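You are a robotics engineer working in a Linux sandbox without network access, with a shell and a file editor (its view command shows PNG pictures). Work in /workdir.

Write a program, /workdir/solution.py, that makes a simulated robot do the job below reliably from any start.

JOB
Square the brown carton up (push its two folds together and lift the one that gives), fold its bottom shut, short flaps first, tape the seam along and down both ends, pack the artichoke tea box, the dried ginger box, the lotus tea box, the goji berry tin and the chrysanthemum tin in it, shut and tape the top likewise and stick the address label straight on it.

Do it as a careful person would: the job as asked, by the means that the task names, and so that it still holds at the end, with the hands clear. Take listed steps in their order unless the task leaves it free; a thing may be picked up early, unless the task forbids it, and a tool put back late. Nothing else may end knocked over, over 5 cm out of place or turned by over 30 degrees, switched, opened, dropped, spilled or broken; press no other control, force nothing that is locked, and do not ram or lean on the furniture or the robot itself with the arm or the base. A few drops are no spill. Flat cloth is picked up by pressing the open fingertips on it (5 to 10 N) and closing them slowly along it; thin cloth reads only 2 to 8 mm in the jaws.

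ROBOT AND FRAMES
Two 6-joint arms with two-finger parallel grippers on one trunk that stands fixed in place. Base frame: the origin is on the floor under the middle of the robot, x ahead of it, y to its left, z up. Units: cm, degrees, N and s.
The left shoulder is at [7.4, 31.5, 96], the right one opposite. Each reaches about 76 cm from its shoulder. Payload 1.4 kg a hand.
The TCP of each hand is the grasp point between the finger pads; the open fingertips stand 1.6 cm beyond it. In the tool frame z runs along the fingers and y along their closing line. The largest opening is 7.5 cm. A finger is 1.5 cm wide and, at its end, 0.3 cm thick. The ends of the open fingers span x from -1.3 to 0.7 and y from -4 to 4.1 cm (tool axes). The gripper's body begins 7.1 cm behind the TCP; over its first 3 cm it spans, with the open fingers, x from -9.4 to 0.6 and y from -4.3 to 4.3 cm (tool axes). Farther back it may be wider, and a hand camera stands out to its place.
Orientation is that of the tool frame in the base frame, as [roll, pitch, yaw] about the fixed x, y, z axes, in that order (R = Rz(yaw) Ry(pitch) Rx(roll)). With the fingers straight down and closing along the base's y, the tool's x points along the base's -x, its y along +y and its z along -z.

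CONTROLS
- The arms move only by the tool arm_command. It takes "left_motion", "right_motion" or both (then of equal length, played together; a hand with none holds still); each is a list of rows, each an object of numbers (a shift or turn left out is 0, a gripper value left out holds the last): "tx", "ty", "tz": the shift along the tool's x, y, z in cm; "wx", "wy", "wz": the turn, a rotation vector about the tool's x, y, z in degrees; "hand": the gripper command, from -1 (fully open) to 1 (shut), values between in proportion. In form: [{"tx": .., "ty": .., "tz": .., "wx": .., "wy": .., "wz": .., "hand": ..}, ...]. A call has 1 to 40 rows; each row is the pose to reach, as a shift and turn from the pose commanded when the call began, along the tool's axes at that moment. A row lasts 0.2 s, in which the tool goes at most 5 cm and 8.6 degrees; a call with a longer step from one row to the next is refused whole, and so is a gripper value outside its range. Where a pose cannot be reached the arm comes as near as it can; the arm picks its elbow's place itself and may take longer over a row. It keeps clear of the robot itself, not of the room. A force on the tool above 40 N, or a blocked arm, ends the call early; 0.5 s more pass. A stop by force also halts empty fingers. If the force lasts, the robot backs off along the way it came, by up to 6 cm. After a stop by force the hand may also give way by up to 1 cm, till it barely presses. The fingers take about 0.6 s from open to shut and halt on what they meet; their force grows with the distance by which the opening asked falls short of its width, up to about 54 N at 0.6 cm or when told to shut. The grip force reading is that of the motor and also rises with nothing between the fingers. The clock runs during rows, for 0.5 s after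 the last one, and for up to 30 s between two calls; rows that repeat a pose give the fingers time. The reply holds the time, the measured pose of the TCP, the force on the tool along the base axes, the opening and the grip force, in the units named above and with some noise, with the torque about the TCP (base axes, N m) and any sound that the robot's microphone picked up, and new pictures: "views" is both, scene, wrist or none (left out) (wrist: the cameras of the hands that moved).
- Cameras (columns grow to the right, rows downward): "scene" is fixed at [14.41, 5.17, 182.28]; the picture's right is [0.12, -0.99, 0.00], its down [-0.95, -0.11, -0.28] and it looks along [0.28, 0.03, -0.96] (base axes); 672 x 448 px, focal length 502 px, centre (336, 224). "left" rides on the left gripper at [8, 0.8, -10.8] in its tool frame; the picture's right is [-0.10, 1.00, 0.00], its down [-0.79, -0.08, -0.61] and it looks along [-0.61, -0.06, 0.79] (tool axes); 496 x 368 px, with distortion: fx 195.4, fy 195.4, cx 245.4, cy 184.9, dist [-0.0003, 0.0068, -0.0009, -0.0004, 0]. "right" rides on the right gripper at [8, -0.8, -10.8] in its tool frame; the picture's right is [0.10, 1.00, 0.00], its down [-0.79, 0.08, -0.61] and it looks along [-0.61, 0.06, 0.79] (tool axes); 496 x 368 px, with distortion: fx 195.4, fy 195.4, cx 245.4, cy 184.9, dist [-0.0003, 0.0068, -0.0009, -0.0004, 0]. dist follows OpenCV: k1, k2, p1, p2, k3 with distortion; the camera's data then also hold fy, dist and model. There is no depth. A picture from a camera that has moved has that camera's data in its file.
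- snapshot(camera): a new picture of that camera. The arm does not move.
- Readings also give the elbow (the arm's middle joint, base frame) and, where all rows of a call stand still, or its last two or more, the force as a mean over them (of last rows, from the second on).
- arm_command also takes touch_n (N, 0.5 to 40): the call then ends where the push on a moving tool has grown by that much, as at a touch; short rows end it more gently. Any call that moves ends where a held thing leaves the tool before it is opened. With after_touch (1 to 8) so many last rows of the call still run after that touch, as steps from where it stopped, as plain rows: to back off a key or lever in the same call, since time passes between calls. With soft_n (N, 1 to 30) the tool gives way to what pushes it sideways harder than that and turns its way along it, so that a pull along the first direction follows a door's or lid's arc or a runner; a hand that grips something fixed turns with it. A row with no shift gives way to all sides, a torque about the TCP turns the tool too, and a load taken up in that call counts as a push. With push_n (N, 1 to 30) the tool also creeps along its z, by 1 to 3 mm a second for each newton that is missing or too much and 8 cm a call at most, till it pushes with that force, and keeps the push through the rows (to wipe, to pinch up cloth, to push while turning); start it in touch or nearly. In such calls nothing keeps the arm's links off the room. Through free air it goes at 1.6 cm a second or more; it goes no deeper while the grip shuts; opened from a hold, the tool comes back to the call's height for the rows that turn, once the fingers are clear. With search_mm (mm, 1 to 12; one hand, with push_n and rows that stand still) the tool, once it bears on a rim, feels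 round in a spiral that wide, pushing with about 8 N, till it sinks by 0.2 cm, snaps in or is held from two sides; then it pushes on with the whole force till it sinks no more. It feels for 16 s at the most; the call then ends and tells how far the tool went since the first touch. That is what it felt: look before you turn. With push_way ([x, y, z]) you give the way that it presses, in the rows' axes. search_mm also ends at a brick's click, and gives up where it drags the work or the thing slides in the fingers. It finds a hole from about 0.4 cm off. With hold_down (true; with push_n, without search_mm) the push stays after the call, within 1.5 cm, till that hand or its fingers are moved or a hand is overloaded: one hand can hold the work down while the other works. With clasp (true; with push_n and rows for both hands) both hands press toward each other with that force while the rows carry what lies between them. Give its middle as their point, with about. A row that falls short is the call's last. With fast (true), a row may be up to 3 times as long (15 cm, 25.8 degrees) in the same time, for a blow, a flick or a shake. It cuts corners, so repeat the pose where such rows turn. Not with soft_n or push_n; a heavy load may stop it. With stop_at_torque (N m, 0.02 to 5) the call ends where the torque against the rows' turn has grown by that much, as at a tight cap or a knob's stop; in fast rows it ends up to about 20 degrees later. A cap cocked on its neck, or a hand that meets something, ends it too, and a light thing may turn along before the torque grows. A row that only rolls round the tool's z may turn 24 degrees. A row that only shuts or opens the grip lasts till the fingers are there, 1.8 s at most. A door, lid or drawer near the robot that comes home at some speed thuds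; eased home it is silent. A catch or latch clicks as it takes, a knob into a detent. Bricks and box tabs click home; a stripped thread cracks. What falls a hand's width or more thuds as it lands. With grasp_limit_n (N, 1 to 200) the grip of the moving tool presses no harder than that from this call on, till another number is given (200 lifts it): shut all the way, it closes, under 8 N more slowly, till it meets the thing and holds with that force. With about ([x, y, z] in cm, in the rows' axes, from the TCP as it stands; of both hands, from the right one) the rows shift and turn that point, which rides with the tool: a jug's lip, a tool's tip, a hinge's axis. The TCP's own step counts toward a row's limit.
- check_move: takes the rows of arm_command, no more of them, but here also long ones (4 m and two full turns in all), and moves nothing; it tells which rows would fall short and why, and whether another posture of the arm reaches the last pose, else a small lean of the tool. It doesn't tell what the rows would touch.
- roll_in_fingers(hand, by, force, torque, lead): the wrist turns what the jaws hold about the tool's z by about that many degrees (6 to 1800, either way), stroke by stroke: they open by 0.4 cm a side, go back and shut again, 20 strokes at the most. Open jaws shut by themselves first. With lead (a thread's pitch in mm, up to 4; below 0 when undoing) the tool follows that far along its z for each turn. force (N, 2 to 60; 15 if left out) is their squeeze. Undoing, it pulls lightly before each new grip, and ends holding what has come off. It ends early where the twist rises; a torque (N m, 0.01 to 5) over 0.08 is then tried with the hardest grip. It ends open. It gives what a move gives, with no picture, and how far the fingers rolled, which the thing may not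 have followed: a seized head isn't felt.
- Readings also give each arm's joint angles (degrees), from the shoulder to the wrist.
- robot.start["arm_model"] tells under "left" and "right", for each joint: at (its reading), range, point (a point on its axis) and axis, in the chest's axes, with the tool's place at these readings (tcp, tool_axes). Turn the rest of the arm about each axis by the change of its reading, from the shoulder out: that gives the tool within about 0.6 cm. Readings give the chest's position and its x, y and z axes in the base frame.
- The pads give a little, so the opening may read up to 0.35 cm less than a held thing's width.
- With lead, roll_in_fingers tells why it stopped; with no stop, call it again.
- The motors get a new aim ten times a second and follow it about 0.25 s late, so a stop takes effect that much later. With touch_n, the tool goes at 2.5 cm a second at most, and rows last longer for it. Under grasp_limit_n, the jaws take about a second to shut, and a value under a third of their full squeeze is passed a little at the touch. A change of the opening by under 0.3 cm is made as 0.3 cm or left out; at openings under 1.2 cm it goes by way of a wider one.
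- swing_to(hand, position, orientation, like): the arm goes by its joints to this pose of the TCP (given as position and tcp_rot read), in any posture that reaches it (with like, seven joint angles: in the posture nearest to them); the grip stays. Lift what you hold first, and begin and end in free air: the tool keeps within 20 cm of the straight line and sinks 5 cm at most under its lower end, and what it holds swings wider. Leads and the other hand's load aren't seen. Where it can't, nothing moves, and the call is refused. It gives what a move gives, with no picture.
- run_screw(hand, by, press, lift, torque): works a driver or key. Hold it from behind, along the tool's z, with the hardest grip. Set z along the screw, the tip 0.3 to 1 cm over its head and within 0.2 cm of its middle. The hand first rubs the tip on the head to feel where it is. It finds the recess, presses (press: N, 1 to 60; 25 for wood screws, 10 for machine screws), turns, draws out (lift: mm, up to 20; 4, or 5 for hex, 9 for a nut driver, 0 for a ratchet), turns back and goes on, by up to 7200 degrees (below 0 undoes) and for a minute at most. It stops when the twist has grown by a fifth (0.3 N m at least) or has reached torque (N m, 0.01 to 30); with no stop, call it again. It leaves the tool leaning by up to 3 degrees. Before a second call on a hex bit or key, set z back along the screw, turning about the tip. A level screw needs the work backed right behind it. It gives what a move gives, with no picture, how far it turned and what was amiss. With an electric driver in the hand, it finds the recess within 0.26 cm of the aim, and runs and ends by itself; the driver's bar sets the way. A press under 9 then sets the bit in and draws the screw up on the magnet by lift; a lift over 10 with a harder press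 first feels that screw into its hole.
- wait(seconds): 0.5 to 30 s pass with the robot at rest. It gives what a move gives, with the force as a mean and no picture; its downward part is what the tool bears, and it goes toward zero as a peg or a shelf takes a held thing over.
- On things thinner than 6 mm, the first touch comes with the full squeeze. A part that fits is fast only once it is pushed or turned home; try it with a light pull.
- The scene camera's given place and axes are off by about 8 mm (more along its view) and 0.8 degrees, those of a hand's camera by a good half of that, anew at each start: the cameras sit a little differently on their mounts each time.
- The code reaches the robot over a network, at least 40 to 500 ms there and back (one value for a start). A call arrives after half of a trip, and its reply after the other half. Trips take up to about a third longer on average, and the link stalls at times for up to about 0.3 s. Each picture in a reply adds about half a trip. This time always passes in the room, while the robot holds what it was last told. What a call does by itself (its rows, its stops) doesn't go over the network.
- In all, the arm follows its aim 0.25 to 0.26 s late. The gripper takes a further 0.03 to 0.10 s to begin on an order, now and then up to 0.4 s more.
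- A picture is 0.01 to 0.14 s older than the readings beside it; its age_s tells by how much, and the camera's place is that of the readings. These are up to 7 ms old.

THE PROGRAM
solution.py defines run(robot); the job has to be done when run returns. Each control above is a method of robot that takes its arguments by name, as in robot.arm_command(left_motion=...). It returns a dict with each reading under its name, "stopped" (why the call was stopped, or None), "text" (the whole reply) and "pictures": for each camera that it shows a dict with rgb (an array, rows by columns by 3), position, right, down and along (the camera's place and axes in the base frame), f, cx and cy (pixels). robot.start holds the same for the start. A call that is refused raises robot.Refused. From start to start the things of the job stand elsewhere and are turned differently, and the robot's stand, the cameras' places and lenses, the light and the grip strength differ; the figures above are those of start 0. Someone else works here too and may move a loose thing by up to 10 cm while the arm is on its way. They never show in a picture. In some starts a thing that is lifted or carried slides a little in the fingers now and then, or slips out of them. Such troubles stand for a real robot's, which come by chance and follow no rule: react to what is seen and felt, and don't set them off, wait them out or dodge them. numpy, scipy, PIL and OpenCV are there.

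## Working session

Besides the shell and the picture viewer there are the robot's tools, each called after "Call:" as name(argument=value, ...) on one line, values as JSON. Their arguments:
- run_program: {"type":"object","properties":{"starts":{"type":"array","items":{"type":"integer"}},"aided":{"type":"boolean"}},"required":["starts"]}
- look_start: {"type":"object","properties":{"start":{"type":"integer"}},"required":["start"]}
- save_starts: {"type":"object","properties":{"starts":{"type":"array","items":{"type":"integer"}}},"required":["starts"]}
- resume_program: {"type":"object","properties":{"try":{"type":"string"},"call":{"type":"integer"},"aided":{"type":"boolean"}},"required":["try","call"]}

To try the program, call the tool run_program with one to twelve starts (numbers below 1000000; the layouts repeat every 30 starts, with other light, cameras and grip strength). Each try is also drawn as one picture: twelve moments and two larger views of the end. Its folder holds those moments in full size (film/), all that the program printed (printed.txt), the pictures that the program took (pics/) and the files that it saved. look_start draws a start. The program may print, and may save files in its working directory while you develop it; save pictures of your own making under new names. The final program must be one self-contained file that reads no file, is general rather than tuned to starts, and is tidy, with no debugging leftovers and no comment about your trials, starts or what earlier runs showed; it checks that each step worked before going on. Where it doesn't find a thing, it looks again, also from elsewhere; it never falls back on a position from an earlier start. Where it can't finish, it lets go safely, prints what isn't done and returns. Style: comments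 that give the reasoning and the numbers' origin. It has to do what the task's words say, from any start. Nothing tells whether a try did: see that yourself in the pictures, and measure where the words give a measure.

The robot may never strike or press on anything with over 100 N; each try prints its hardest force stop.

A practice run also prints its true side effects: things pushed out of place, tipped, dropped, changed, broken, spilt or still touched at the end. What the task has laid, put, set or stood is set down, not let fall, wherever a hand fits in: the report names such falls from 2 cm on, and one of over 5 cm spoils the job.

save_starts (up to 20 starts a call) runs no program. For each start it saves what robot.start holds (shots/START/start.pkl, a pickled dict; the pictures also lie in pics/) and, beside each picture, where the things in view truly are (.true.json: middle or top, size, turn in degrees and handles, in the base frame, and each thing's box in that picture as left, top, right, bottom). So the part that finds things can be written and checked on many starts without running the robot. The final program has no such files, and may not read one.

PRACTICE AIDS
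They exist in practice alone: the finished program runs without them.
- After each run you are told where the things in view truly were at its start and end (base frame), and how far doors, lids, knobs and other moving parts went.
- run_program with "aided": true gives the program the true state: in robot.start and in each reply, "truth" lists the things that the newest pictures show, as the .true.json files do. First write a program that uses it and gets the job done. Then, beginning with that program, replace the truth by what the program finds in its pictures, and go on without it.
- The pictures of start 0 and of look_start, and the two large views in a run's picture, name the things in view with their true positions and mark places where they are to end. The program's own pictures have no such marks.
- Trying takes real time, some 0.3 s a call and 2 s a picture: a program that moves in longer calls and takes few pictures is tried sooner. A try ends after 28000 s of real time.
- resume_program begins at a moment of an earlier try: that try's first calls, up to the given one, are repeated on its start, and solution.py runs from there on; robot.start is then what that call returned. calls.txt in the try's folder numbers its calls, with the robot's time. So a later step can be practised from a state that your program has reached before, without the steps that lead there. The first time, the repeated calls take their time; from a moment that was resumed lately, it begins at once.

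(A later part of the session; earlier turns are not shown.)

View /workdir/tmp/m1.png

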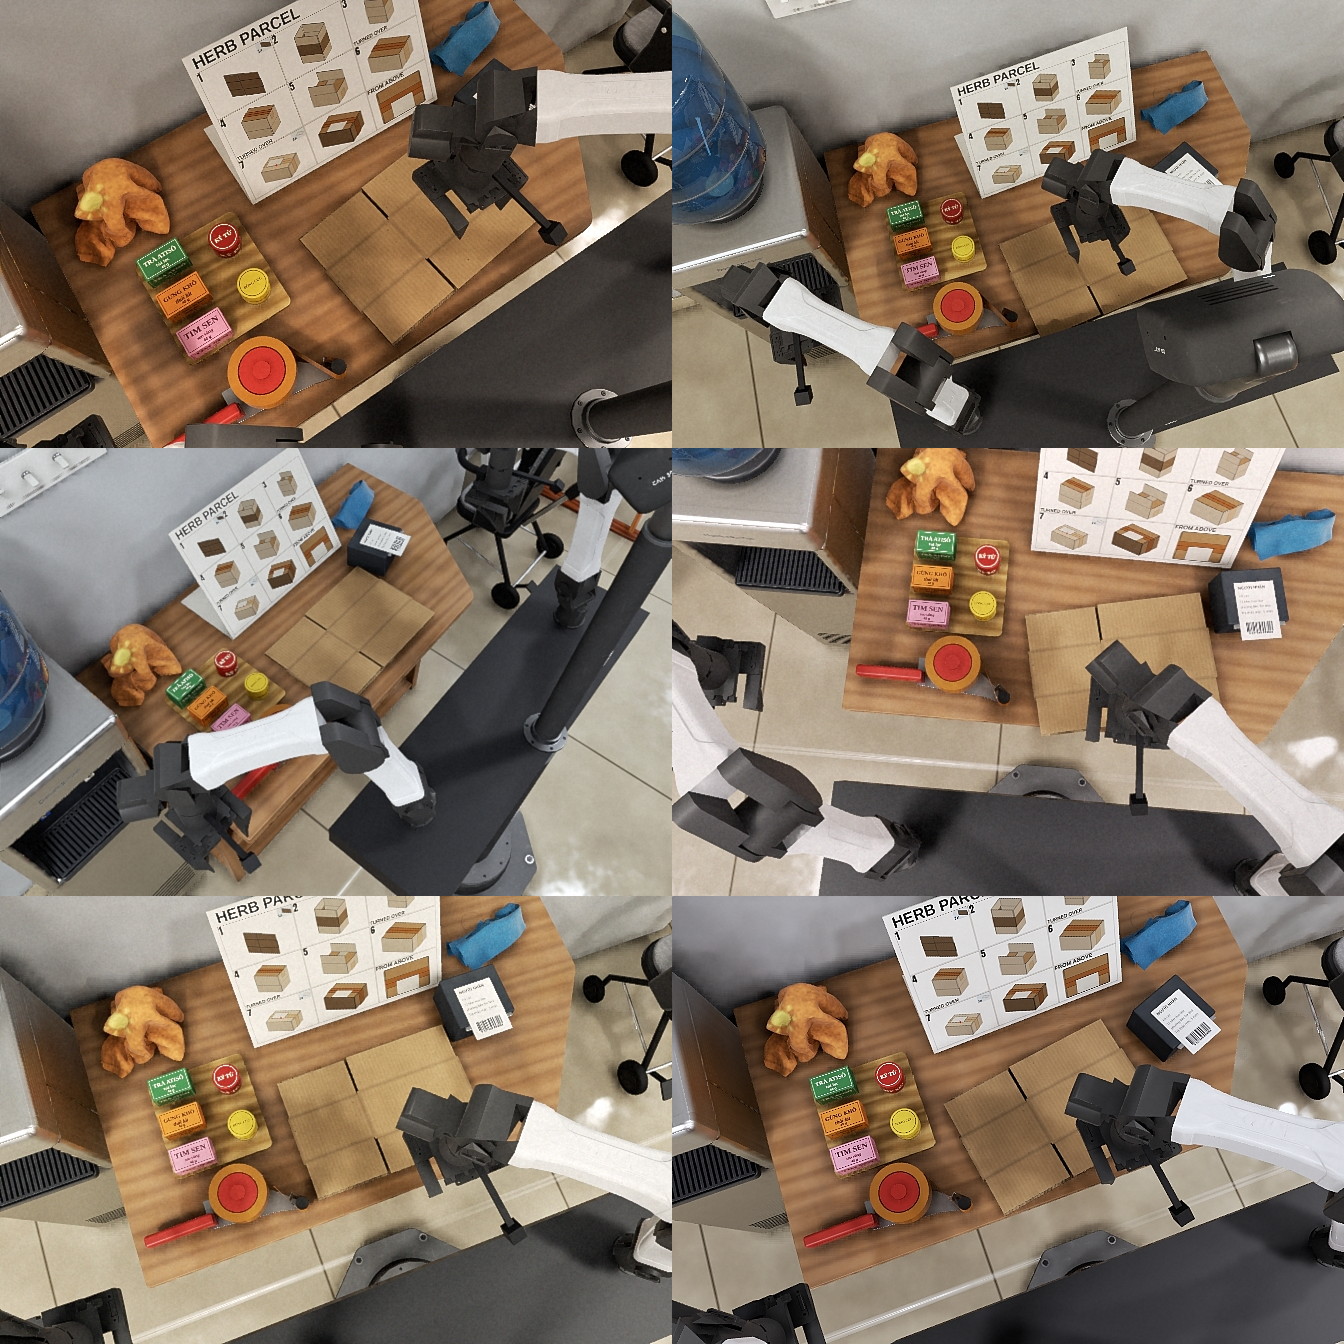

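View /workdir/tmp/m2.png

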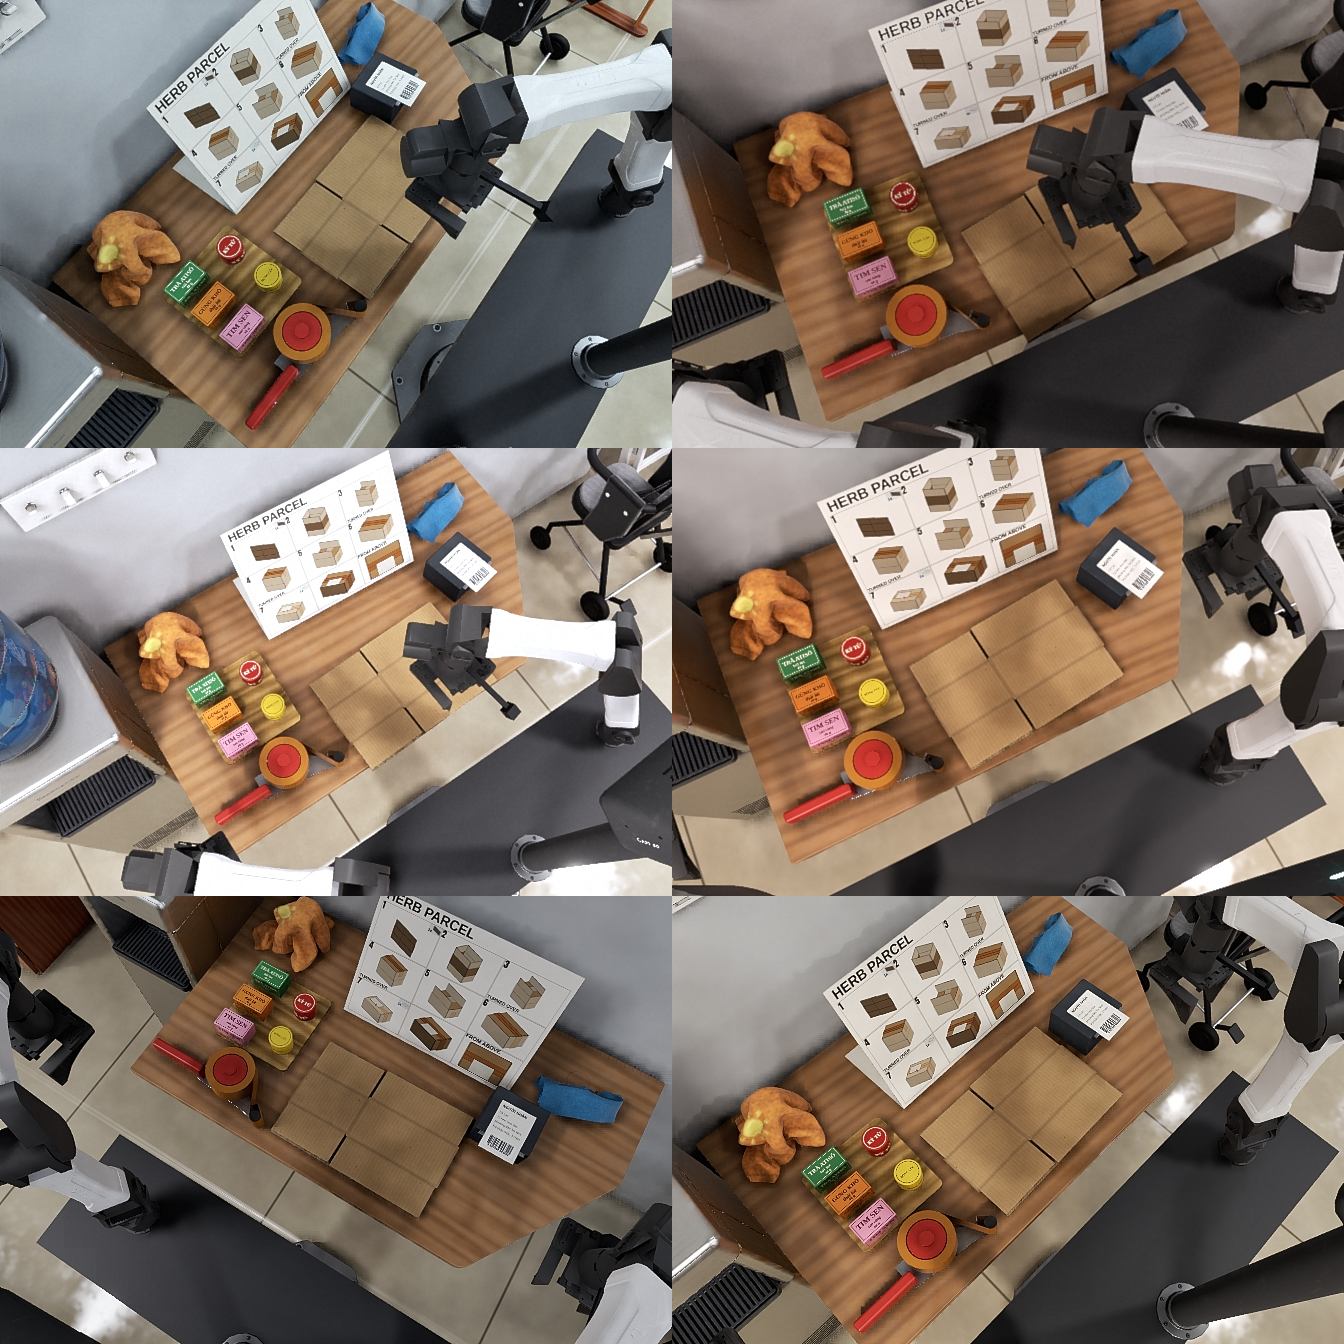

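```bash
cd /workdir; cat > tmp/stats.py <<'E'
import json,pickle,numpy as np
for i in range(24,30):
    T={}
    for c in ['scene','left','right']:
        for t in json.load(open(f'shots/{i}/pics/000_{c}.true.json'))['things']: T.setdefault(t['name'],t)
    s=pickle.load(open(f'shots/{i}/start.pkl','rb'))
    def f(n):
        t=T.get(n)
        if not t: return '-'
        return '%5.1f %5.1f %4.1f y%4d'%(*t['centre'],t['yaw'])
    p=s['pictures']['scene']
    print(i,'C',f('brown carton'),'|G',f('red tape gun'),'|L',f('address label'),'|F',f('label feeder'),'|lot',f('lotus tea box'),'|cam',p['position'].round(0),p['f'])
print()
for i in range(0,30,2):
    s=pickle.load(open(f'shots/{i}/start.pkl','rb'))
    print(i,s['left_position'],s['left_tcp_rot'],s['right_position'],s['right_tcp_rot'], s['pictures']['left']['f'], s['pictures']['scene'].get('dist'))
names=set()
for i in range(30):
    for c in ['scene','left','right']:
        for t in json.load(open(f'shots/{i}/pics/000_{c}.true.json'))['things']: names.add((t['name'],str(t.get('size'))))
for n in sorted(names): print(n)
for i in [2,8,3]:
  for t in json.load(open(f'shots/{i}/pics/000_scene.true.json'))['things']:
    if 'carton' in t['name']: print(i,t)
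E
python3 tmp/stats.py
python3 - <<'E'
import cv2, numpy as np
ims=[cv2.resize(cv2.imread(f'/workdir/shots/{i}/pics/000_scene.png'),None,fx=0.66,fy=0.66,interpolation=cv2.INTER_AREA) for i in range(18,30)]
cv2.imwrite('/workdir/tmp/m3.png',np.vstack([np.hstack(ims[j*3:j*3+3]) for j in range(4)]))
E
```

```text
24 C - |G  39.3  29.0 76.9 y -90 |L  54.9 -32.1 81.5 y -94 |F  57.5 -32.2 77.7 y -94 |lot  50.1  40.9 76.8 y -90 |cam [  7.  -4. 181.] 579.7
25 C  45.6  -1.7 74.2 y -71 |G - |L  53.3 -35.4 81.5 y-110 |F - |lot  50.2  31.5 76.8 y -90 |cam [ 16.  37. 179.] 578.5
26 C  46.8   1.0 74.2 y -90 |G - |L  57.7 -31.5 81.5 y -90 |F - |lot  50.2  31.5 76.8 y -90 |cam [  6.  42. 210.] 588.2
27 C  46.8   1.0 74.2 y -90 |G - |L  57.7 -31.5 81.5 y -90 |F - |lot  50.2  31.5 76.8 y -90 |cam [ 21.  40. 178.] 551.6
28 C - |G  39.3  29.0 76.9 y -90 |L  57.7 -31.5 81.5 y -90 |F - |lot  50.2  31.5 76.8 y -90 |cam [ 12.  -8. 212.] 615.4
29 C  46.8   1.0 74.2 y -90 |G  39.3  29.0 76.9 y -90 |L  57.7 -31.5 81.5 y -90 |F  60.3 -31.5 77.7 y -90 |lot  50.2  31.5 76.8 y -90 |cam [ 20.   2. 185.] 532.5

0 [20.93, 51.45, 99.61] [179.2, -0.2, -179.9] [29.76, -40.05, 95.47] [-179.4, -0.4, 179.9] 195.4 None
2 [25.97, 58.85, 95.17] [178.9, -0.3, 180.0] [32.48, -7.76, 95.6] [-179.7, 0.0, -180.0] 195.4 None
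4 [21.52, 51.14, 95.59] [179.3, -0.2, -179.8] [27.35, -2.18, 95.58] [-179.8, 0.5, -179.9] 195.4 None
6 [20.85, 61.78, 95.62] [179.4, 0.4, -179.9] [27.31, -1.05, 95.64] [179.6, 0.1, 180.0] 195.4 None
8 [24.67, 59.69, 95.72] [178.9, -0.4, -179.9] [29.9, -39.59, 95.29] [-179.0, -0.7, 179.9] 195.4 None
10 [20.37, 51.91, 102.22] [178.9, -0.4, -179.9] [27.18, -3.87, 98.55] [-180.0, 0.4, -179.9] 195.4 None
12 [22.12, 50.71, 99.82] [178.8, -0.6, -179.9] [26.95, -3.62, 99.69] [179.7, -0.2, -179.8] 195.4 None
14 [20.56, 51.87, 100.79] [178.8, -0.2, -179.9] [27.19, -3.81, 99.61] [180.0, 0.5, -179.9] 195.4 None
16 [18.6, 52.7, 102.49] [179.8, -0.2, -179.8] [30.76, -37.62, 97.85] [-179.1, -0.4, 179.8] 195.4 None
18 [28.02, 57.29, 95.62] [178.7, -0.4, -179.9] [28.76, -42.43, 101.09] [-178.7, -0.3, 179.8] 195.4 None
20 [27.48, 57.9, 95.84] [178.7, -0.3, -179.9] [32.34, -8.92, 95.64] [-179.8, 0.6, -179.9] 195.4 None
22 [29.05, 37.46, 103.38] [179.7, 0.3, 179.5] [30.97, -36.68, 95.36] [-179.3, -0.5, 179.8] 195.4 None
24 [24.37, 60.21, 95.74] [179.2, -0.1, -179.9] [30.15, -39.36, 95.28] [-178.9, -0.6, 179.9] 195.4 None
26 [27.26, 58.3, 95.72] [178.8, -0.2, -180.0] [27.09, -2.7, 95.69] [179.5, -0.1, -179.9] 195.4 None
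28 [30.09, 25.09, 95.83] [179.8, -0.9, -179.9] [27.4, -2.09, 95.65] [178.8, 0.6, -179.9] 195.4 None
('address label', '[7.6, 11.4, 0.0]')
('artichoke tea box', '[7.8, 4.6, 4.0]')
('brown carton', '[22.0, 10.1, 0.4]')
('brown carton back bottom flap', 'None')
('brown carton back top flap', 'None')
('brown carton back wall', 'None')
('brown carton front bottom flap', 'None')
('brown carton front top flap', 'None')
('brown carton inside', '[20.8, 13.8]')
('brown carton left bottom flap', 'None')
('brown carton left top flap', 'None')
('brown carton left wall', 'None')
('brown carton right bottom flap', 'None')
('brown carton right wall', 'None')
('chrysanthemum tin', '[5.3, 5.3, 4.0]')
('dried ginger box', '[7.8, 4.6, 4.0]')
('goji berry tin', '[5.3, 5.3, 4.0]')
('herb order board', '[20.0, 21.0, 0.8]')
('label feeder', '[12.0, 11.8, 7.5]')
('lotus tea box', '[7.8, 4.6, 4.0]')
('red tape gun', '[30.7, 12.5, 5.8]')
('water cooler cold paddle', 'None')
('water cooler cool paddle', 'None')
2 {'name': 'brown carton', 'centre': [41.8, 1.0, 74.2], 'size': [22.0, 10.1, 0.4], 'yaw': -90.0, 'tilt': 0, 'foot_top_z': [74.0, 74.3]}
2 {'name': 'brown carton inside', 'top': [37.3, 1.0, 81.8], 'size': [20.8, 13.8], 'yaw': -90.0}
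2 {'name': 'brown carton back bottom flap', 'centre': [32.9, -14.0, 75.1], 'handles': [[29.9, -17.6, 75.1]], 'moves': 'turns', 'axis': [0.0, -1.0, 0.0], 'pivot': [36.7, -14.0, 75.1], 'now': 0.0, 'shut_open': [90.0, 0.0], 'box': [417, 216, 541, 306]}
2 {'name': 'brown carton front bottom flap', 'centre': [32.9, 1.0, 74.2], 'handles': [[29.9, 4.6, 74.2]], 'moves': 'turns', 'axis': [0.0, 1.0, 0.0], 'pivot': [36.7, 1.0, 74.2], 'now': 0.0, 'shut_open': [90.0, 0.0], 'box': [345, 271, 470, 353]}
2 {'name': 'brown carton back wall', 'centre': [41.8, -14.0, 75.1], 'moves': 'turns', 'axis': [-1.0, 0.0, 0.0], 'pivot': [41.8, -25.0, 74.9], 'now': 178.0, 'shut_open': [90.0, 0.0], 'box': [384, 206, 474, 271]}
2 {'name': 'brown carton left bottom flap', 'centre': [33.3, 4.5, 74.8], 'handles': [[30.3, 2.1, 74.9]], 'moves': 'turns', 'axis': [0.0, -1.0, 0.03], 'pivot': [37.1, 4.5, 74.8], 'now': 0.0, 'shut_open': [90.0, 0.0], 'box': [343, 270, 438, 351]}
2 {'name': 'brown carton left wall', 'centre': [41.8, 4.5, 74.8], 'moves': 'turns', 'axis': [-1.0, 0.0, 0.0], 'pivot': [41.8, -3.0, 74.9], 'now': 2.0, 'shut_open': [90.0, 0.0], 'box': [313, 226, 414, 314]}
2 {'name': 'brown carton back top flap', 'centre': [50.7, -14.0, 75.1], 'handles': [[53.7, -14.0, 75.1]], 'moves': 'turns', 'axis': [0.0, 1.0, 0.0], 'pivot': [46.9, -14.0, 75.1], 'now': 0.0, 'shut_open': [90.0, 0.0], 'box': [363, 166, 433, 223]}
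2 {'name': 'brown carton front top flap', 'centre': [50.7, 1.0, 74.2], 'handles': [[53.7, 1.0, 74.2]], 'moves': 'turns', 'axis': [0.0, -1.0, 0.0], 'pivot': [46.9, 1.0, 74.2], 'now': 0.0, 'shut_open': [90.0, 0.0], 'box': [292, 192, 384, 267]}
2 {'name': 'brown carton left top flap', 'centre': [50.3, 4.5, 74.8], 'handles': [[53.3, 4.5, 74.8]], 'moves': 'turns', 'axis': [0.0, 1.0, -0.03], 'pivot': [46.5, 4.5, 74.8], 'now': 0.0, 'shut_open': [90.0, 0.0], 'box': [293, 194, 383, 268]}
8 {'name': 'brown carton', 'centre': [46.8, 6.0, 74.2], 'size': [22.0, 10.1, 0.4], 'yaw': -90.0, 'tilt': 0, 'foot_top_z': [74.0, 74.3]}
8 {'name': 'brown carton inside', 'top': [42.3, 6.0, 81.8], 'size': [20.8, 13.8], 'yaw': -90.0}
8 {'name': 'brown carton right bottom flap', 'centre': [38.3, -12.5, 74.4], 'handles': [[35.3, -10.1, 74.4]], 'moves': 'turns', 'axis': [0.0, 1.0, -0.03], 'pivot': [42.1, -12.5, 74.4], 'now': -0.0, 'shut_open': [90.0, 0.0]}
8 {'name': 'brown carton back bottom flap', 'centre': [37.9, -9.0, 75.1], 'handles': [[34.9, -12.6, 75.1]], 'moves': 'turns', 'axis': [0.0, -1.0, 0.0], 'pivot': [41.7, -9.0, 75.1], 'now': 0.0, 'shut_open': [90.0, 0.0], 'box': [360, 151, 435, 219]}
8 {'name': 'brown carton back wall', 'centre': [46.8, -9.0, 75.1], 'moves': 'turns', 'axis': [-1.0, 0.0, 0.0], 'pivot': [46.8, -20.0, 74.9], 'now': 178.0, 'shut_open': [90.0, 0.0], 'box': [326, 131, 412, 204]}
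8 {'name': 'brown carton back top flap', 'centre': [55.7, -9.0, 75.1], 'handles': [[58.7, -9.0, 75.1]], 'moves': 'turns', 'axis': [0.0, 1.0, 0.0], 'pivot': [51.9, -9.0, 75.1], 'now': 0.0, 'shut_open': [90.0, 0.0], 'box': [305, 118, 380, 181]}
3 {'name': 'brown carton', 'centre': [41.8, 1.0, 74.2], 'size': [22.0, 10.1, 0.4], 'yaw': -90.0, 'tilt': 0, 'foot_top_z': [74.0, 74.3]}
3 {'name': 'brown carton inside', 'top': [37.3, 1.0, 81.8], 'size': [20.8, 13.8], 'yaw': -90.0}
3 {'name': 'brown carton right bottom flap', 'centre': [33.3, -17.5, 74.4], 'handles': [[30.3, -15.1, 74.4]], 'moves': 'turns', 'axis': [0.0, 1.0, -0.03], 'pivot': [37.1, -17.5, 74.4], 'now': -0.0, 'shut_open': [90.0, 0.0]}
3 {'name': 'brown carton right wall', 'centre': [41.8, -17.5, 74.4], 'moves': 'turns', 'axis': [-1.0, 0.0, 0.0], 'pivot': [41.8, -10.0, 74.3], 'now': 2.0, 'shut_open': [90.0, 0.0]}
3 {'name': 'brown carton back bottom flap', 'centre': [32.9, -14.0, 75.1], 'handles': [[29.9, -17.6, 75.1]], 'moves': 'turns', 'axis': [0.0, -1.0, 0.0], 'pivot': [36.7, -14.0, 75.1], 'now': 0.0, 'shut_open': [90.0, 0.0], 'box': [349, 209, 462, 283]}
3 {'name': 'brown carton back wall', 'centre': [41.8, -14.0, 75.1], 'moves': 'turns', 'axis': [-1.0, 0.0, 0.0], 'pivot': [41.8, -25.0, 74.9], 'now': 178.0, 'shut_open': [90.0, 0.0], 'box': [327, 165, 447, 249]}
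3 {'name': 'brown carton back top flap', 'centre': [50.7, -14.0, 75.1], 'handles': [[53.7, -14.0, 75.1]], 'moves': 'turns', 'axis': [0.0, 1.0, 0.0], 'pivot': [46.9, -14.0, 75.1], 'now': 0.0, 'shut_open': [90.0, 0.0], 'box': [315, 135, 424, 203]}
```

View /workdir/tmp/m3.png

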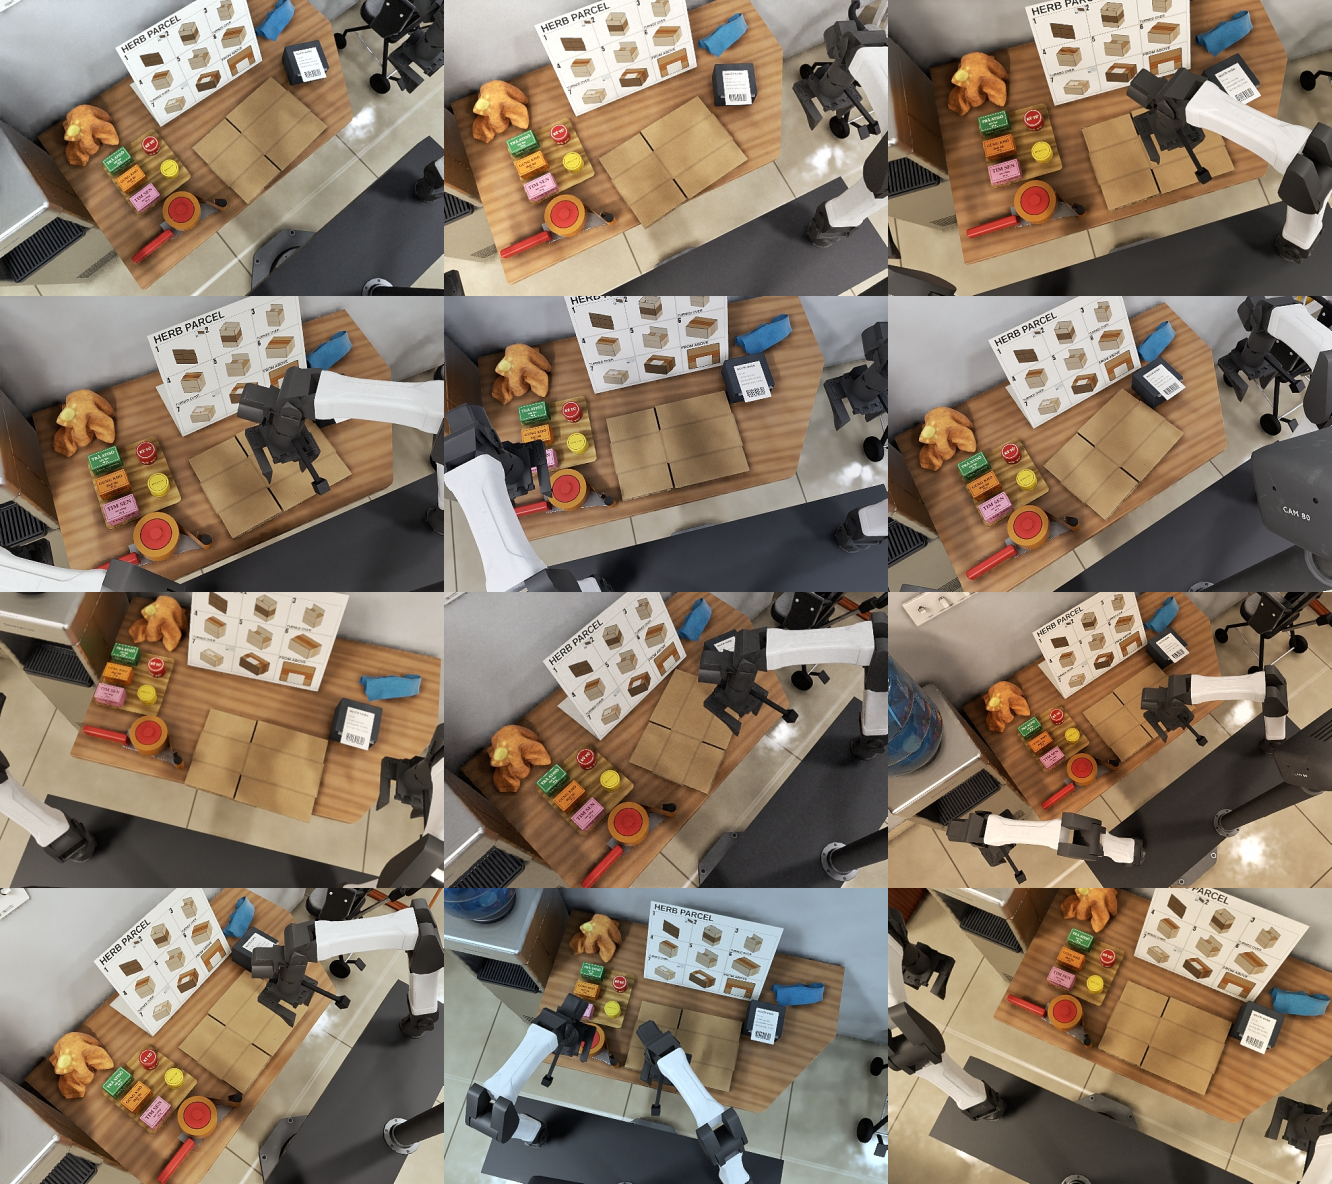

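```bash
mkdir -p /workdir/src /workdir/exp; cd /workdir; cat > src/x_base.py <<'E'
import json, math, time
import numpy as np
import cv2
from scipy.spatial.transform import Rotation as Rot

def unit(v):
    v = np.asarray(v, float); return v / np.linalg.norm(v)
def rotv(v): return Rot.from_rotvec(np.radians(np.asarray(v, float))).as_matrix()
def rvec(R): return np.degrees(Rot.from_matrix(R).as_rotvec())
def rpy(a): return Rot.from_euler('xyz', a, degrees=True).as_matrix()
def to_rpy(R): return Rot.from_matrix(R).as_euler('xyz', degrees=True)
def frame(z, y=None, x=None):
    z = unit(z)
    if y is not None:
        x = unit(np.cross(y, z)); y = np.cross(z, x)
    else:
        y = unit(np.cross(z, x)); x = np.cross(y, z)
    return np.column_stack([x, y, z])
def rod(a, th):
    K = np.array([[0, -a[2], a[1]], [a[2], 0, -a[0]], [-a[1], a[0], 0]])
    return np.eye(3) + math.sin(th) * K + (1 - math.cos(th)) * K @ K
J = [0, 1, 3, 4, 5, 6]
class Kin:
    def __init__(s, start, side):
        m = start['arm_model'][side]
        s.c = np.array(start['chest position']); 
        s.at = np.array(m['at'])[J]; s.rng = np.array(m['range'])[J]
        s.pt = np.array(m['point'])[J] + s.c
        s.ax = np.array([unit(m['axis'][j]) for j in J])
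        s.tcp = np.array(m['tcp']) + s.c
        u, _, vt = np.linalg.svd(np.array(m['tool_axes']).T); s.R0 = u @ vt
    def fk(s, q, full=False):
        R = np.eye(3); t = np.zeros(3); P = []; A = []
        for i in range(6):
            P.append(R @ s.pt[i] + t); A.append(R @ s.ax[i])
            Q = rod(s.ax[i], math.radians(q[i] - s.at[i]))
            t = t + R @ (s.pt[i] - Q @ s.pt[i]); R = R @ Q
        p = R @ s.tcp + t
        if full: return p, R @ s.R0, np.array(P), np.array(A)
        return p, R @ s.R0
    def ik(s, p, R, q0, it=60):
        q = np.array(q0, float)
        for _ in range(it):
            pp, RR, P, A = s.fk(q, True)
            e = np.r_[p - pp, 20 * np.radians(rvec(R @ RR.T))]
            if np.linalg.norm(e) < 0.01: break
            Jm = np.vstack([np.cross(A, pp - P).T, 20 * A.T])
            d = np.degrees(Jm.T @ np.linalg.solve(Jm @ Jm.T + 0.5 * np.eye(6), e))
            d *= min(1, 20 / np.abs(d).max())
            q = np.clip(q + d, s.rng[:, 0], s.rng[:, 1])
        return q, np.linalg.norm(e)
E
cat > exp/e1.py <<'E'
def run(robot):
    st = robot.start
    print([k for k in st], dir(robot))
    print(json.dumps(st['truth'])[:300])
    K = {s: Kin(st, s) for s in ('left', 'right')}
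    def look(side, target, dist, az, el):
        # camera looks at target from azimuth az, elevation el
        d = -np.array([math.cos(math.radians(el))*math.cos(math.radians(az)), math.cos(math.radians(el))*math.sin(math.radians(az)), math.sin(math.radians(el))])
        return d
    def swing(side, p, R):
        q, e = K[side].ik(np.array(p), R, K[side].at)
        print('swing', side, p, to_rpy(R).round(1), q.round(0), round(e, 2))
        t = time.time()
        try:
            r = robot.swing_to(hand=side, position=list(map(float, p)), orientation=to_rpy(R).tolist())
            print(r['text']); print('real', time.time() - t)
        except robot.Refused as ex:
            print('refused', ex); return
        r = robot.snapshot(camera=side)
        return r
    D = frame([0, 0, -1], y=[0, 1, 0])
    r = swing('left', [42, 34, 88], D)
    print(r['text'], list(r))
    r = swing('left', [42, 22, 84], D)
    r = robot.arm_command(left_motion=[dict(tz=-2), dict(tz=-4)], views='wrist'); print(r['text'])
    print(robot.check_move(left_motion=[dict(tz=-2), dict(tz=-40)])['text'])
    r = swing('left', [40, 22, 84], rotv([0, -35, 0]) @ D)
    r = swing('left', [36, 30, 82], rotv([0, -60, 0]) @ D)
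    r = swing('left', [36, 30, 92], rotv([0, -60, 0]) @ D)
    r = swing('left', [40, 20, 86], rotv([0, 0, -90]) @ rotv([0, -35, 0]) @ D)
    r = swing('left', [30, 45, 98], D)
    r = swing('right', [52, -31, 90], rotv([0, -35, 0]) @ D)
    r = swing('right', [48, -31, 84], rotv([0, -75, 0]) @ D)
    r = swing('right', [36, -18, 82], rotv([0, -60, 0]) @ D)
    r = swing('right', [45, -18, 82], rotv([0, 0, 70]) @ rotv([0, -50, 0]) @ D)
    r = robot.wait(seconds=1); print(r['text'])
    r = robot.snapshot(camera='scene')
    print(json.dumps(r['truth']))
E
cat > mk.sh <<'E'
#!/bin/bash
cd /workdir; cat "$@" > solution.py; python3 -m py_compile solution.py && echo built $(wc -l < solution.py)
E
chmod +x mk.sh; ./mk.sh src/x_base.py exp/e1.py
```

```text
built 89
```

Call:
run_program(starts=[0], aided=true)

```text
start 0: the program ran to its end; ended at 19 s after 26 calls; force stops 0; side effects: none; picture: runs/003_start0/film.png
truly, at the start (base frame, cm): brown carton middle [44.8, 3.5, 74.2], turned -79.0 degrees; artichoke tea box middle [65.2, 36.1, 76.8], turned -91.0 degrees; brown carton inside top [40.4, 2.6, 81.8], turned -79.0 degrees; dried ginger box middle [57.9, 36.2, 76.8], turned -91.0 degrees; lotus tea box middle [50.5, 36.3, 76.8], turned -91.0 degrees; goji berry tin middle [62.9, 25.4, 76.8], turned -91.0 degrees; chrysanthemum tin middle [52.9, 25.5, 76.8], turned -91.0 degrees; address label middle [55.8, -31.3, 81.5], turned -77.0 degrees; brown carton right bottom flap middle [40.1, -16.4, 74.4], turned to -0.0 degrees (shut 90.0, open 0.0); brown carton back bottom flap middle [39.0, -13.0, 75.1], turned to 0.0 degrees (shut 90.0, open 0.0); label feeder middle [58.3, -30.7, 77.7], turned -77.0 degrees; red tape gun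 middle [39.3, 34.0, 76.9], turned -90.0 degrees; brown carton back wall middle [47.7, -11.2, 75.1], turned to 178.0 degrees (shut 90.0, open 0.0)
truly, at the end (base frame, cm): brown carton middle [44.8, 3.5, 74.2], turned -79.0 degrees; artichoke tea box middle [65.2, 36.1, 76.8], turned -91.0 degrees; brown carton inside top [40.4, 2.6, 81.8], turned -79.0 degrees; dried ginger box middle [57.9, 36.2, 76.8], turned -91.0 degrees; lotus tea box middle [50.5, 36.3, 76.8], turned -91.0 degrees; goji berry tin middle [62.9, 25.4, 76.8], turned -91.0 degrees; chrysanthemum tin middle [52.9, 25.5, 76.8], turned -91.0 degrees; address label middle [55.8, -31.3, 81.5], turned -77.0 degrees; brown carton right wall middle [48.4, -14.7, 74.4], turned to 2.0 degrees (shut 90.0, open 0.0); brown carton back wall middle [47.7, -11.2, 75.1], turned to 178.0 degrees (shut 90.0, open 0.0); brown carton back bottom flap middle [39.0, -13.0, 75.1], turned to 0.0 degrees (shut 90.0, open 0.0); brown carton right top flap middle [56.8, -13.0, 74.4], turned to -0.0 degrees (shut 90.0, open 0.0); brown carton back top flap middle [56.5, -9.5, 75.1], turned to 0.0 degrees (shut 90.0, open 0.0); label feeder middle [58.3, -30.7, 77.7], turned -77.0 degrees; brown carton front bottom flap middle [36.1, 1.7, 74.2], turned to 0.0 degrees (shut 90.0, open 0.0); brown carton left wall middle [44.1, 6.9, 74.8], turned to 2.0 degrees (shut 90.0, open 0.0)
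truly, parts that move: brown carton right bottom flap turns from 90 (shut) to 0 (open) degrees: -0 at the start, -0 to -0 on the way, -0 at the end; brown carton back bottom flap turns from 90 (shut) to 0 (open) degrees: 0 at the start, 0 to 0 on the way, 0 at the end; brown carton back wall turns from 90 (shut) to 0 (open) degrees: 178 at the start, 178 to 178 on the way, 178 at the end; brown carton left wall turns from 90 (shut) to 0 (open) degrees: 2 at the start, 2 to 2 on the way, 2 at the end; brown carton left top flap turns from 90 (shut) to 0 (open) degrees: 0 at the start, 0 to 0 on the way, 0 at the end; brown carton left bottom flap turns from 90 (shut) to 0 (open) degrees: 0 at the start, 0 to 0 on the way, 0 at the end; brown carton front top flap turns from 90 (shut) to 0 (open) degrees: 0 at the start, 0 to 0 on the way, 0 at the end; brown carton front bottom flap turns from 90 (shut) to 0 (open) degrees: 0 at the start, 0 to 0 on the way, 0 at the end
foot_top_z": [74.0, 74.3]}, {"name": "artichoke tea box", "centre": [65.2, 36.1, 76.8], "size": [7.8, 4.6, 4.0], "yaw": -91.0, "tilt": 0, "foot_top_z": [74.8, 78.8]}, {"name": "brown carton inside", "top": [40.4, 2.6, 81.8], "size": [20.8, 13.8], "yaw": -79.0}, {"name": "dried ginger box", "centre": [57.9, 36.2, 76.8], "size": [7.8, 4.6, 4.0], "yaw": -91.0, "tilt": 0, "foot_top_z": [74.8, 78.8]}, {"name": "lotus tea box", "centre": [50.5, 36.3, 76.8], "size": [7.8, 4.6, 4.0], "yaw": -91.0, "tilt": 0, "foot_top_z": [74.8, 78.8]}, {"name": "goji berry tin", "centre": [62.9, 25.4, 76.8], "size": [5.3, 5.3, 4.0], "yaw": -91.0, "tilt": 0, "foot_top_z": [74.8, 78.8]}, {"name": "chrysanthemum tin", "centre": [52.9, 25.5, 76.8], "size": [5.3, 5.3, 4.0], "yaw": -91.0, "tilt": 0, "foot_top_z": [74.8, 78.8]}, {"name":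 "address label", "centre": [55.8, -31.3, 81.5], "size": [7.6, 11.4, 0.0], "yaw": -77.0, "tilt": 0, "foot_top_z": [81.4, 81.6]}, {"name": "brown carton right wall", "centre": [48.4, -14.7, 74.4], "moves": "turns", "axis": [-0.98, -0.2, 0.0], "pivot": [47.0, -7.3, 74.3], "now": 2.0, "shut_open": [90.0, 0.0]}, {"name": "brown carton back wall", "centre": [47.7, -11.2, 75.1], "moves": "turns", "axis": [-0.98, -0.2, 0.0], "pivot": [49.9, -22.0, 74.9], "now": 178.0, "shut_open": [90.0, 0.0]}, {"name": "brown carton back bottom flap", "centre": [39.0, -13.0, 75.1], "handles": [[36.8, -17.1, 75.1]], "moves": "turns", "axis": [0.2, -0.98, 0.0], "pivot": [42.8, -12.2, 75.1], "now": 0.0, "shut_open": [90.0, 0.0]}, {"name": "brown carton right top flap", "centre": [56.8, -13.0, 74.4], "handles": [[59.7, -12.4, 74.4]], "moves": "turns", "axis": [0.2, -0.98, 0.03], "pivot": [53.0, -13.8, 74.4], "now": -0.0, "shut_open": [90.0, 0.0]}, {"name": "brown carton back top flap", "centre": [56.5, -9.5, 75.1], "handles": [[59.4, -8.9, 75.1]], "moves": "turns", "axis": [-0.2, 0.98, 0.0], "pivot": [52.7, -10.2, 75.1], "now": 0.0, "shut_open": [90.0, 0.0]}, {"name": "label feeder", "centre": [58.3, -30.7, 77.7], "size": [12.0, 11.8, 7.5], "yaw": -77.0, "tilt": 0, "foot_top_z": [74.0, 81.5]}, {"name": "brown carton front bottom flap", "centre": [36.1, 1.7, 74.2], "handles": [[32.5, 4.6, 74.2]], "moves": "turns", "axis": [-0.2, 0.98, 0.0], "pivot": [39.8, 2.5, 74.2], "now": 0.0, "shut_open": [90.0, 0.0]}, {"name": "brown carton left wall", "centre": [44.1, 6.9, 74.8], "moves": "turns", "axis": [-0.98, -0.2, 0.0], "pivot": [45.6, -0.5, 74.9], "now": 2.0, "shut_open": [90.0, 0.0]}]
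```

```bash
cd /workdir; ls
```

```text
__pycache__
exp
mk.sh
pics
runs
shots
solution.py
src
start0
tmp
```

```bash
cd /workdir/runs/003_start0; ls . pics film; cut -c1-260 printed.txt | head -90; cat calls.txt | cut -c1-150 | head
```

```text
.:
calls.txt
film
film.png
pics
printed.txt
solution.py

film:
00_0s.png
01_0s.png
02_5s.png
03_5s.png
04_11s.png
05_11s.png
06_17s.png
07_17s.png
08_18s.png
09_18s.png
10_19s.png
11_19s.png

pics:
000_left.json
000_left.png
000_right.json
000_right.png
000_scene.json
000_scene.png
002_left.json
002_left.png
004_left.json
004_left.png
005_left.json
005_left.png
009_left.json
009_left.png
011_left.json
011_left.png
013_left.json
013_left.png
015_left.json
015_left.png
018_left.json
018_left.png
020_right.json
020_right.png
022_right.json
022_right.png
024_right.json
024_right.png
027_right.json
027_right.png
029_scene.json
029_scene.png
['stopped', 'text', 'clock', 'left_position', 'left_tcp_rot', 'left_wrist_force', 'left_ft_torque', 'left_width', 'left_grip_force', 'left_joint angles', 'left_elbow', 'right_position', 'right_tcp_rot', 'right_wrist_force', 'right_ft_torque', 'right_width', 'r
[{"name": "brown carton", "centre": [44.8, 3.5, 74.2], "size": [22.0, 10.1, 0.4], "yaw": -79.0, "tilt": 0, "foot_top_z": [74.0, 74.3]}, {"name": "artichoke tea box", "centre": [65.2, 36.1, 76.8], "size": [7.8, 4.6, 4.0], "yaw": -91.0, "tilt": 0, "foot_top_z": 
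swing left [42, 34, 88] [180.   0. 180.] [-6. 32. 86. 62. 90. -6.] 0.0
clock: 1.3
left_position: [42.0, 33.73, 88.09]
left_tcp_rot: [179.9, 0.2, 179.2]
left_wrist_force: [-4.2, -1.5, -0.1]
left_ft_torque: [-0.01, 0.01, -0.06]
left_width: 7.5
left_grip_force: 0.0
left_joint angles: [-5.2, 32.1, 0.0, 85.9, 61.8, 90.1, -5.9]
left_elbow: [21.99, 31.41, 118.4]
right_position: [29.75, -40.09, 95.47]
right_tcp_rot: [-179.4, -0.4, 179.8]
right_wrist_force: [-0.3, 0.0, 0.2]
right_ft_torque: [0.01, 0.01, -0.01]
right_width: 7.5
right_grip_force: 0.0
right_joint angles: [-19.4, 6.3, 0.0, 103.8, 70.1, 90.7, -19.2]
right_elbow: [10.59, -31.61, 122.2]
chest position: [-0.01, -0.0, 96.0]
chest axes: [[1.0, -0.0002, 0.0], [0.0002, 1.0, 0.0], [0.0, 0.0, 1.0]]
real 4.0361456871032715
taken ['stopped', 'text', 'taken', 'truth', 'pictures']
swing left [42, 22, 84] [180.   0. 180.] [11. 36. 89. 55. 90. 11.] 0.01
clock: 2.4
left_position: [42.07, 21.79, 84.27]
left_tcp_rot: [-179.9, 0.2, 179.4]
left_wrist_force: [-4.2, -0.2, 0.3]
left_ft_torque: [0.03, 0.08, -0.07]
left_width: 7.5
left_grip_force: 0.0
left_joint angles: [11.5, 36.4, 0.0, 88.2, 55.2, 89.9, 11.0]
left_elbow: [23.29, 26.49, 117.3]
right_position: [29.76, -40.0, 95.47]
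right_tcp_rot: [-179.4, -0.4, 180.0]
right_wrist_force: [-1.6, 0.6, -0.8]
right_ft_torque: [-0.01, -0.03, 0.07]
right_width: 7.5
right_grip_force: 0.0
right_joint angles: [-19.1, 6.3, 0.0, 103.7, 70.1, 90.7, -19.1]
right_elbow: [10.59, -31.61, 122.2]
chest position: [-0.01, 0.01, 96.0]
chest axes: [[1.0, 0.0, 0.0], [0.0, 1.0, 0.0], [0.0, 0.0, 1.0]]
real 3.056415319442749
clock: 3.7
left_position: [41.91, 21.81, 87.53]
left_tcp_rot: [-179.9, -0.4, 179.5]
left_wrist_force: [0.2, -0.5, -1.8]
left_ft_torque: [-0.01, -0.06, -0.01]
left_width: 7.5
left_grip_force: 0.0
left_joint angles: [11.5, 34.3, 0.0, 83.9, 62.2, 89.9, 11.0]
left_elbow: [22.49, 26.6, 117.8]
right_position: [29.74, -40.05, 95.48]
right_tcp_rot: [-179.4, -0.4, 179.9]
right_wrist_force: [0.7, -0.2, 0.0]
right_ft_torque: [-0.01, 0.01, -0.02]
right_width: 7.5
right_grip_force: 0.0
right_joint angles: [-19.3, 6.3, 0.0, 103.8, 70.1, 90.7, -19.1]
right_elbow: [10.59, -31.61, 122.2]
left joints allow a turn about the tool's z of: [130.0, -110.0]
chest position: [-0.01, 0.01, 96.0]
chest axes: [[1.0, 0.0, 0.0], [0.0, 1.0, 0.0], [0.0, 0.0, 1.0]]
left hand would fall short: row 2 (row 2: joint 4 at its end (1 is at the shoulder); short by 28.6 cm and 0.0 degrees; no clear posture reaches the last pose from here)
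swing left [40, 22, 84] [180.  35. 180.] [ 16.   8. 135.   3.  99.  13.] 0.0
clock: 5.2
left_position: [40.13, 22.07, 83.91]
left_tcp_rot: [180.0, 34.6, -180.0]
left_wrist_force: [2.7, -0.9, 1.5]
left_ft_torque: [0.01, 0.1, 0.02]
left_width: 7.5
left_grip_force: 0.1
left_joint angles: [15.6, 8.1, 0.0, 134.7, 3.6, 98.8, 13.0]
left_elbow: [11.5, 28.5, 122.09]
right_position: [29.74, -40.04, 95.48]
right_tcp_rot: [-179.4, -0.4, 179.9]
right_wrist_force: [0.5, -0.2, -0.3]
right_ft_torque: [0.01, -0.02, -0.01]
right_width: 7.5
right_grip_force: 0.1
right_joint angles: [-19.2, 6.3, 0.0, 103.8, 70.1, 90.7, -19.1]
right_elbow: [10.59, -31.61, 122.2]
chest position: [-0.01, 0.01, 96.0]
chest axes: [[1.0, 0.0, 0.0], [0.0, 1.0, 0.0], [0.0, 0.0, 1.0]]
real 4.496361970901489
swing left [36, 30, 82] [180.  60. 180.] [  0.   7. 173. -59.  90.   0.] 0.01
clock: 6.6
left_position: [36.12, 29.96, 81.94]
1 1.3 s swing_to
2 1.4 s snapshot
3 2.4 s swing_to
4 2.5 s snapshot
5 3.7 s arm_command
6 3.9 s check_move
7 5.2 s swing_to
8 5.4 s snapshot
9 6.6 s swing_to
10 6.8 s snapshot
```

```bash
cd /workdir; head -1 runs/003_start0/printed.txt | cut -c380-; grep -E "^swing|refused|^real" runs/003_start0/printed.txt; cat > tmp/mo.py <<'E'
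import cv2, numpy as np, sys, os
# usage: mo.py out cols scale files...
out,cols,sc=sys.argv[1],int(sys.argv[2]),float(sys.argv[3])
ims=[]
for f in sys.argv[4:]:
    im=cv2.imread(f); 
    ims.append((im,os.path.basename(f)[:-4]))
h=int(max(i.shape[0] for i,_ in ims)*sc); w=int(max(i.shape[1] for i,_ in ims)*sc)
rows=(len(ims)+cols-1)//cols
M=np.zeros((rows*h,cols*w,3),np.uint8)
for k,(im,n) in enumerate(ims):
    im=cv2.resize(im,None,fx=sc,fy=sc,interpolation=cv2.INTER_AREA if sc<1 else cv2.INTER_CUBIC)[:h,:w]
    cv2.putText(im,n,(3,13),0,0.45,(0,255,255),1,cv2.LINE_AA)
    M[k//cols*h:k//cols*h+im.shape[0],k%cols*w:k%cols*w+im.shape[1]]=im
cv2.imwrite(out,M)
E
python3 tmp/mo.py tmp/a.png 3 1 runs/003_start0/pics/0{02,04,09,11,13,15}_left.png runs/003_start0/pics/0{20,22,24}_right.png
```

```text
] ['Refused', '__class__', '__delattr__', '__dict__', '__dir__', '__doc__', '__eq__', '__firstlineno__', '__format__', '__ge__', '__getattr__', '__getattribute__', '__getstate__', '__gt__', '__hash__', '__init__', '__init_subclass__', '__le__', '__lt__', '__module__', '__ne__', '__new__', '__reduce__', '__reduce_ex__', '__repr__', '__setattr__', '__sizeof__', '__static_attributes__', '__str__', '__subclasshook__', '__weakref__', '_answer', '_n', 'start']
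swing left [42, 34, 88] [180.   0. 180.] [-6. 32. 86. 62. 90. -6.] 0.0
real 4.0361456871032715
swing left [42, 22, 84] [180.   0. 180.] [11. 36. 89. 55. 90. 11.] 0.01
real 3.056415319442749
swing left [40, 22, 84] [180.  35. 180.] [ 16.   8. 135.   3.  99.  13.] 0.0
real 4.496361970901489
swing left [36, 30, 82] [180.  60. 180.] [  0.   7. 173. -59.  90.   0.] 0.01
real 4.444477796554565
swing left [36, 30, 92] [180.  60. 180.] [  0. -30. 160. -10.  90.   0.] 0.0
real 3.9211602210998535
swing left [40, 20, 86] [-180.   35.   90.] [  7.  20. 110.  45.  55. -82.] 0.0
real 4.11594820022583
swing left [30, 45, 98] [180.   0. 180.] [-28.  11.  93.  76.  90. -28.] 0.0
real 3.670630693435669
swing right [52, -31, 90] [180.  35. 180.] [ -1.  22. 101.  22.  89.  -1.] 0.0
real 3.4180080890655518
swing right [48, -31, 84] [180.  75. 180.] [ -2.  29. 153. -77.  88.  -1.] 0.0
real 4.343598127365112
swing right [36, -18, 82] [180.  60. 180.] [ 34.  10. 163. -49. 119.  19.] 0.01
real 3.8469347953796387
swing right [45, -18, 82] [-180.   50. -110.] [  4.  26. 119.   8.  46. -55.] 0.0
real 4.176466703414917
```

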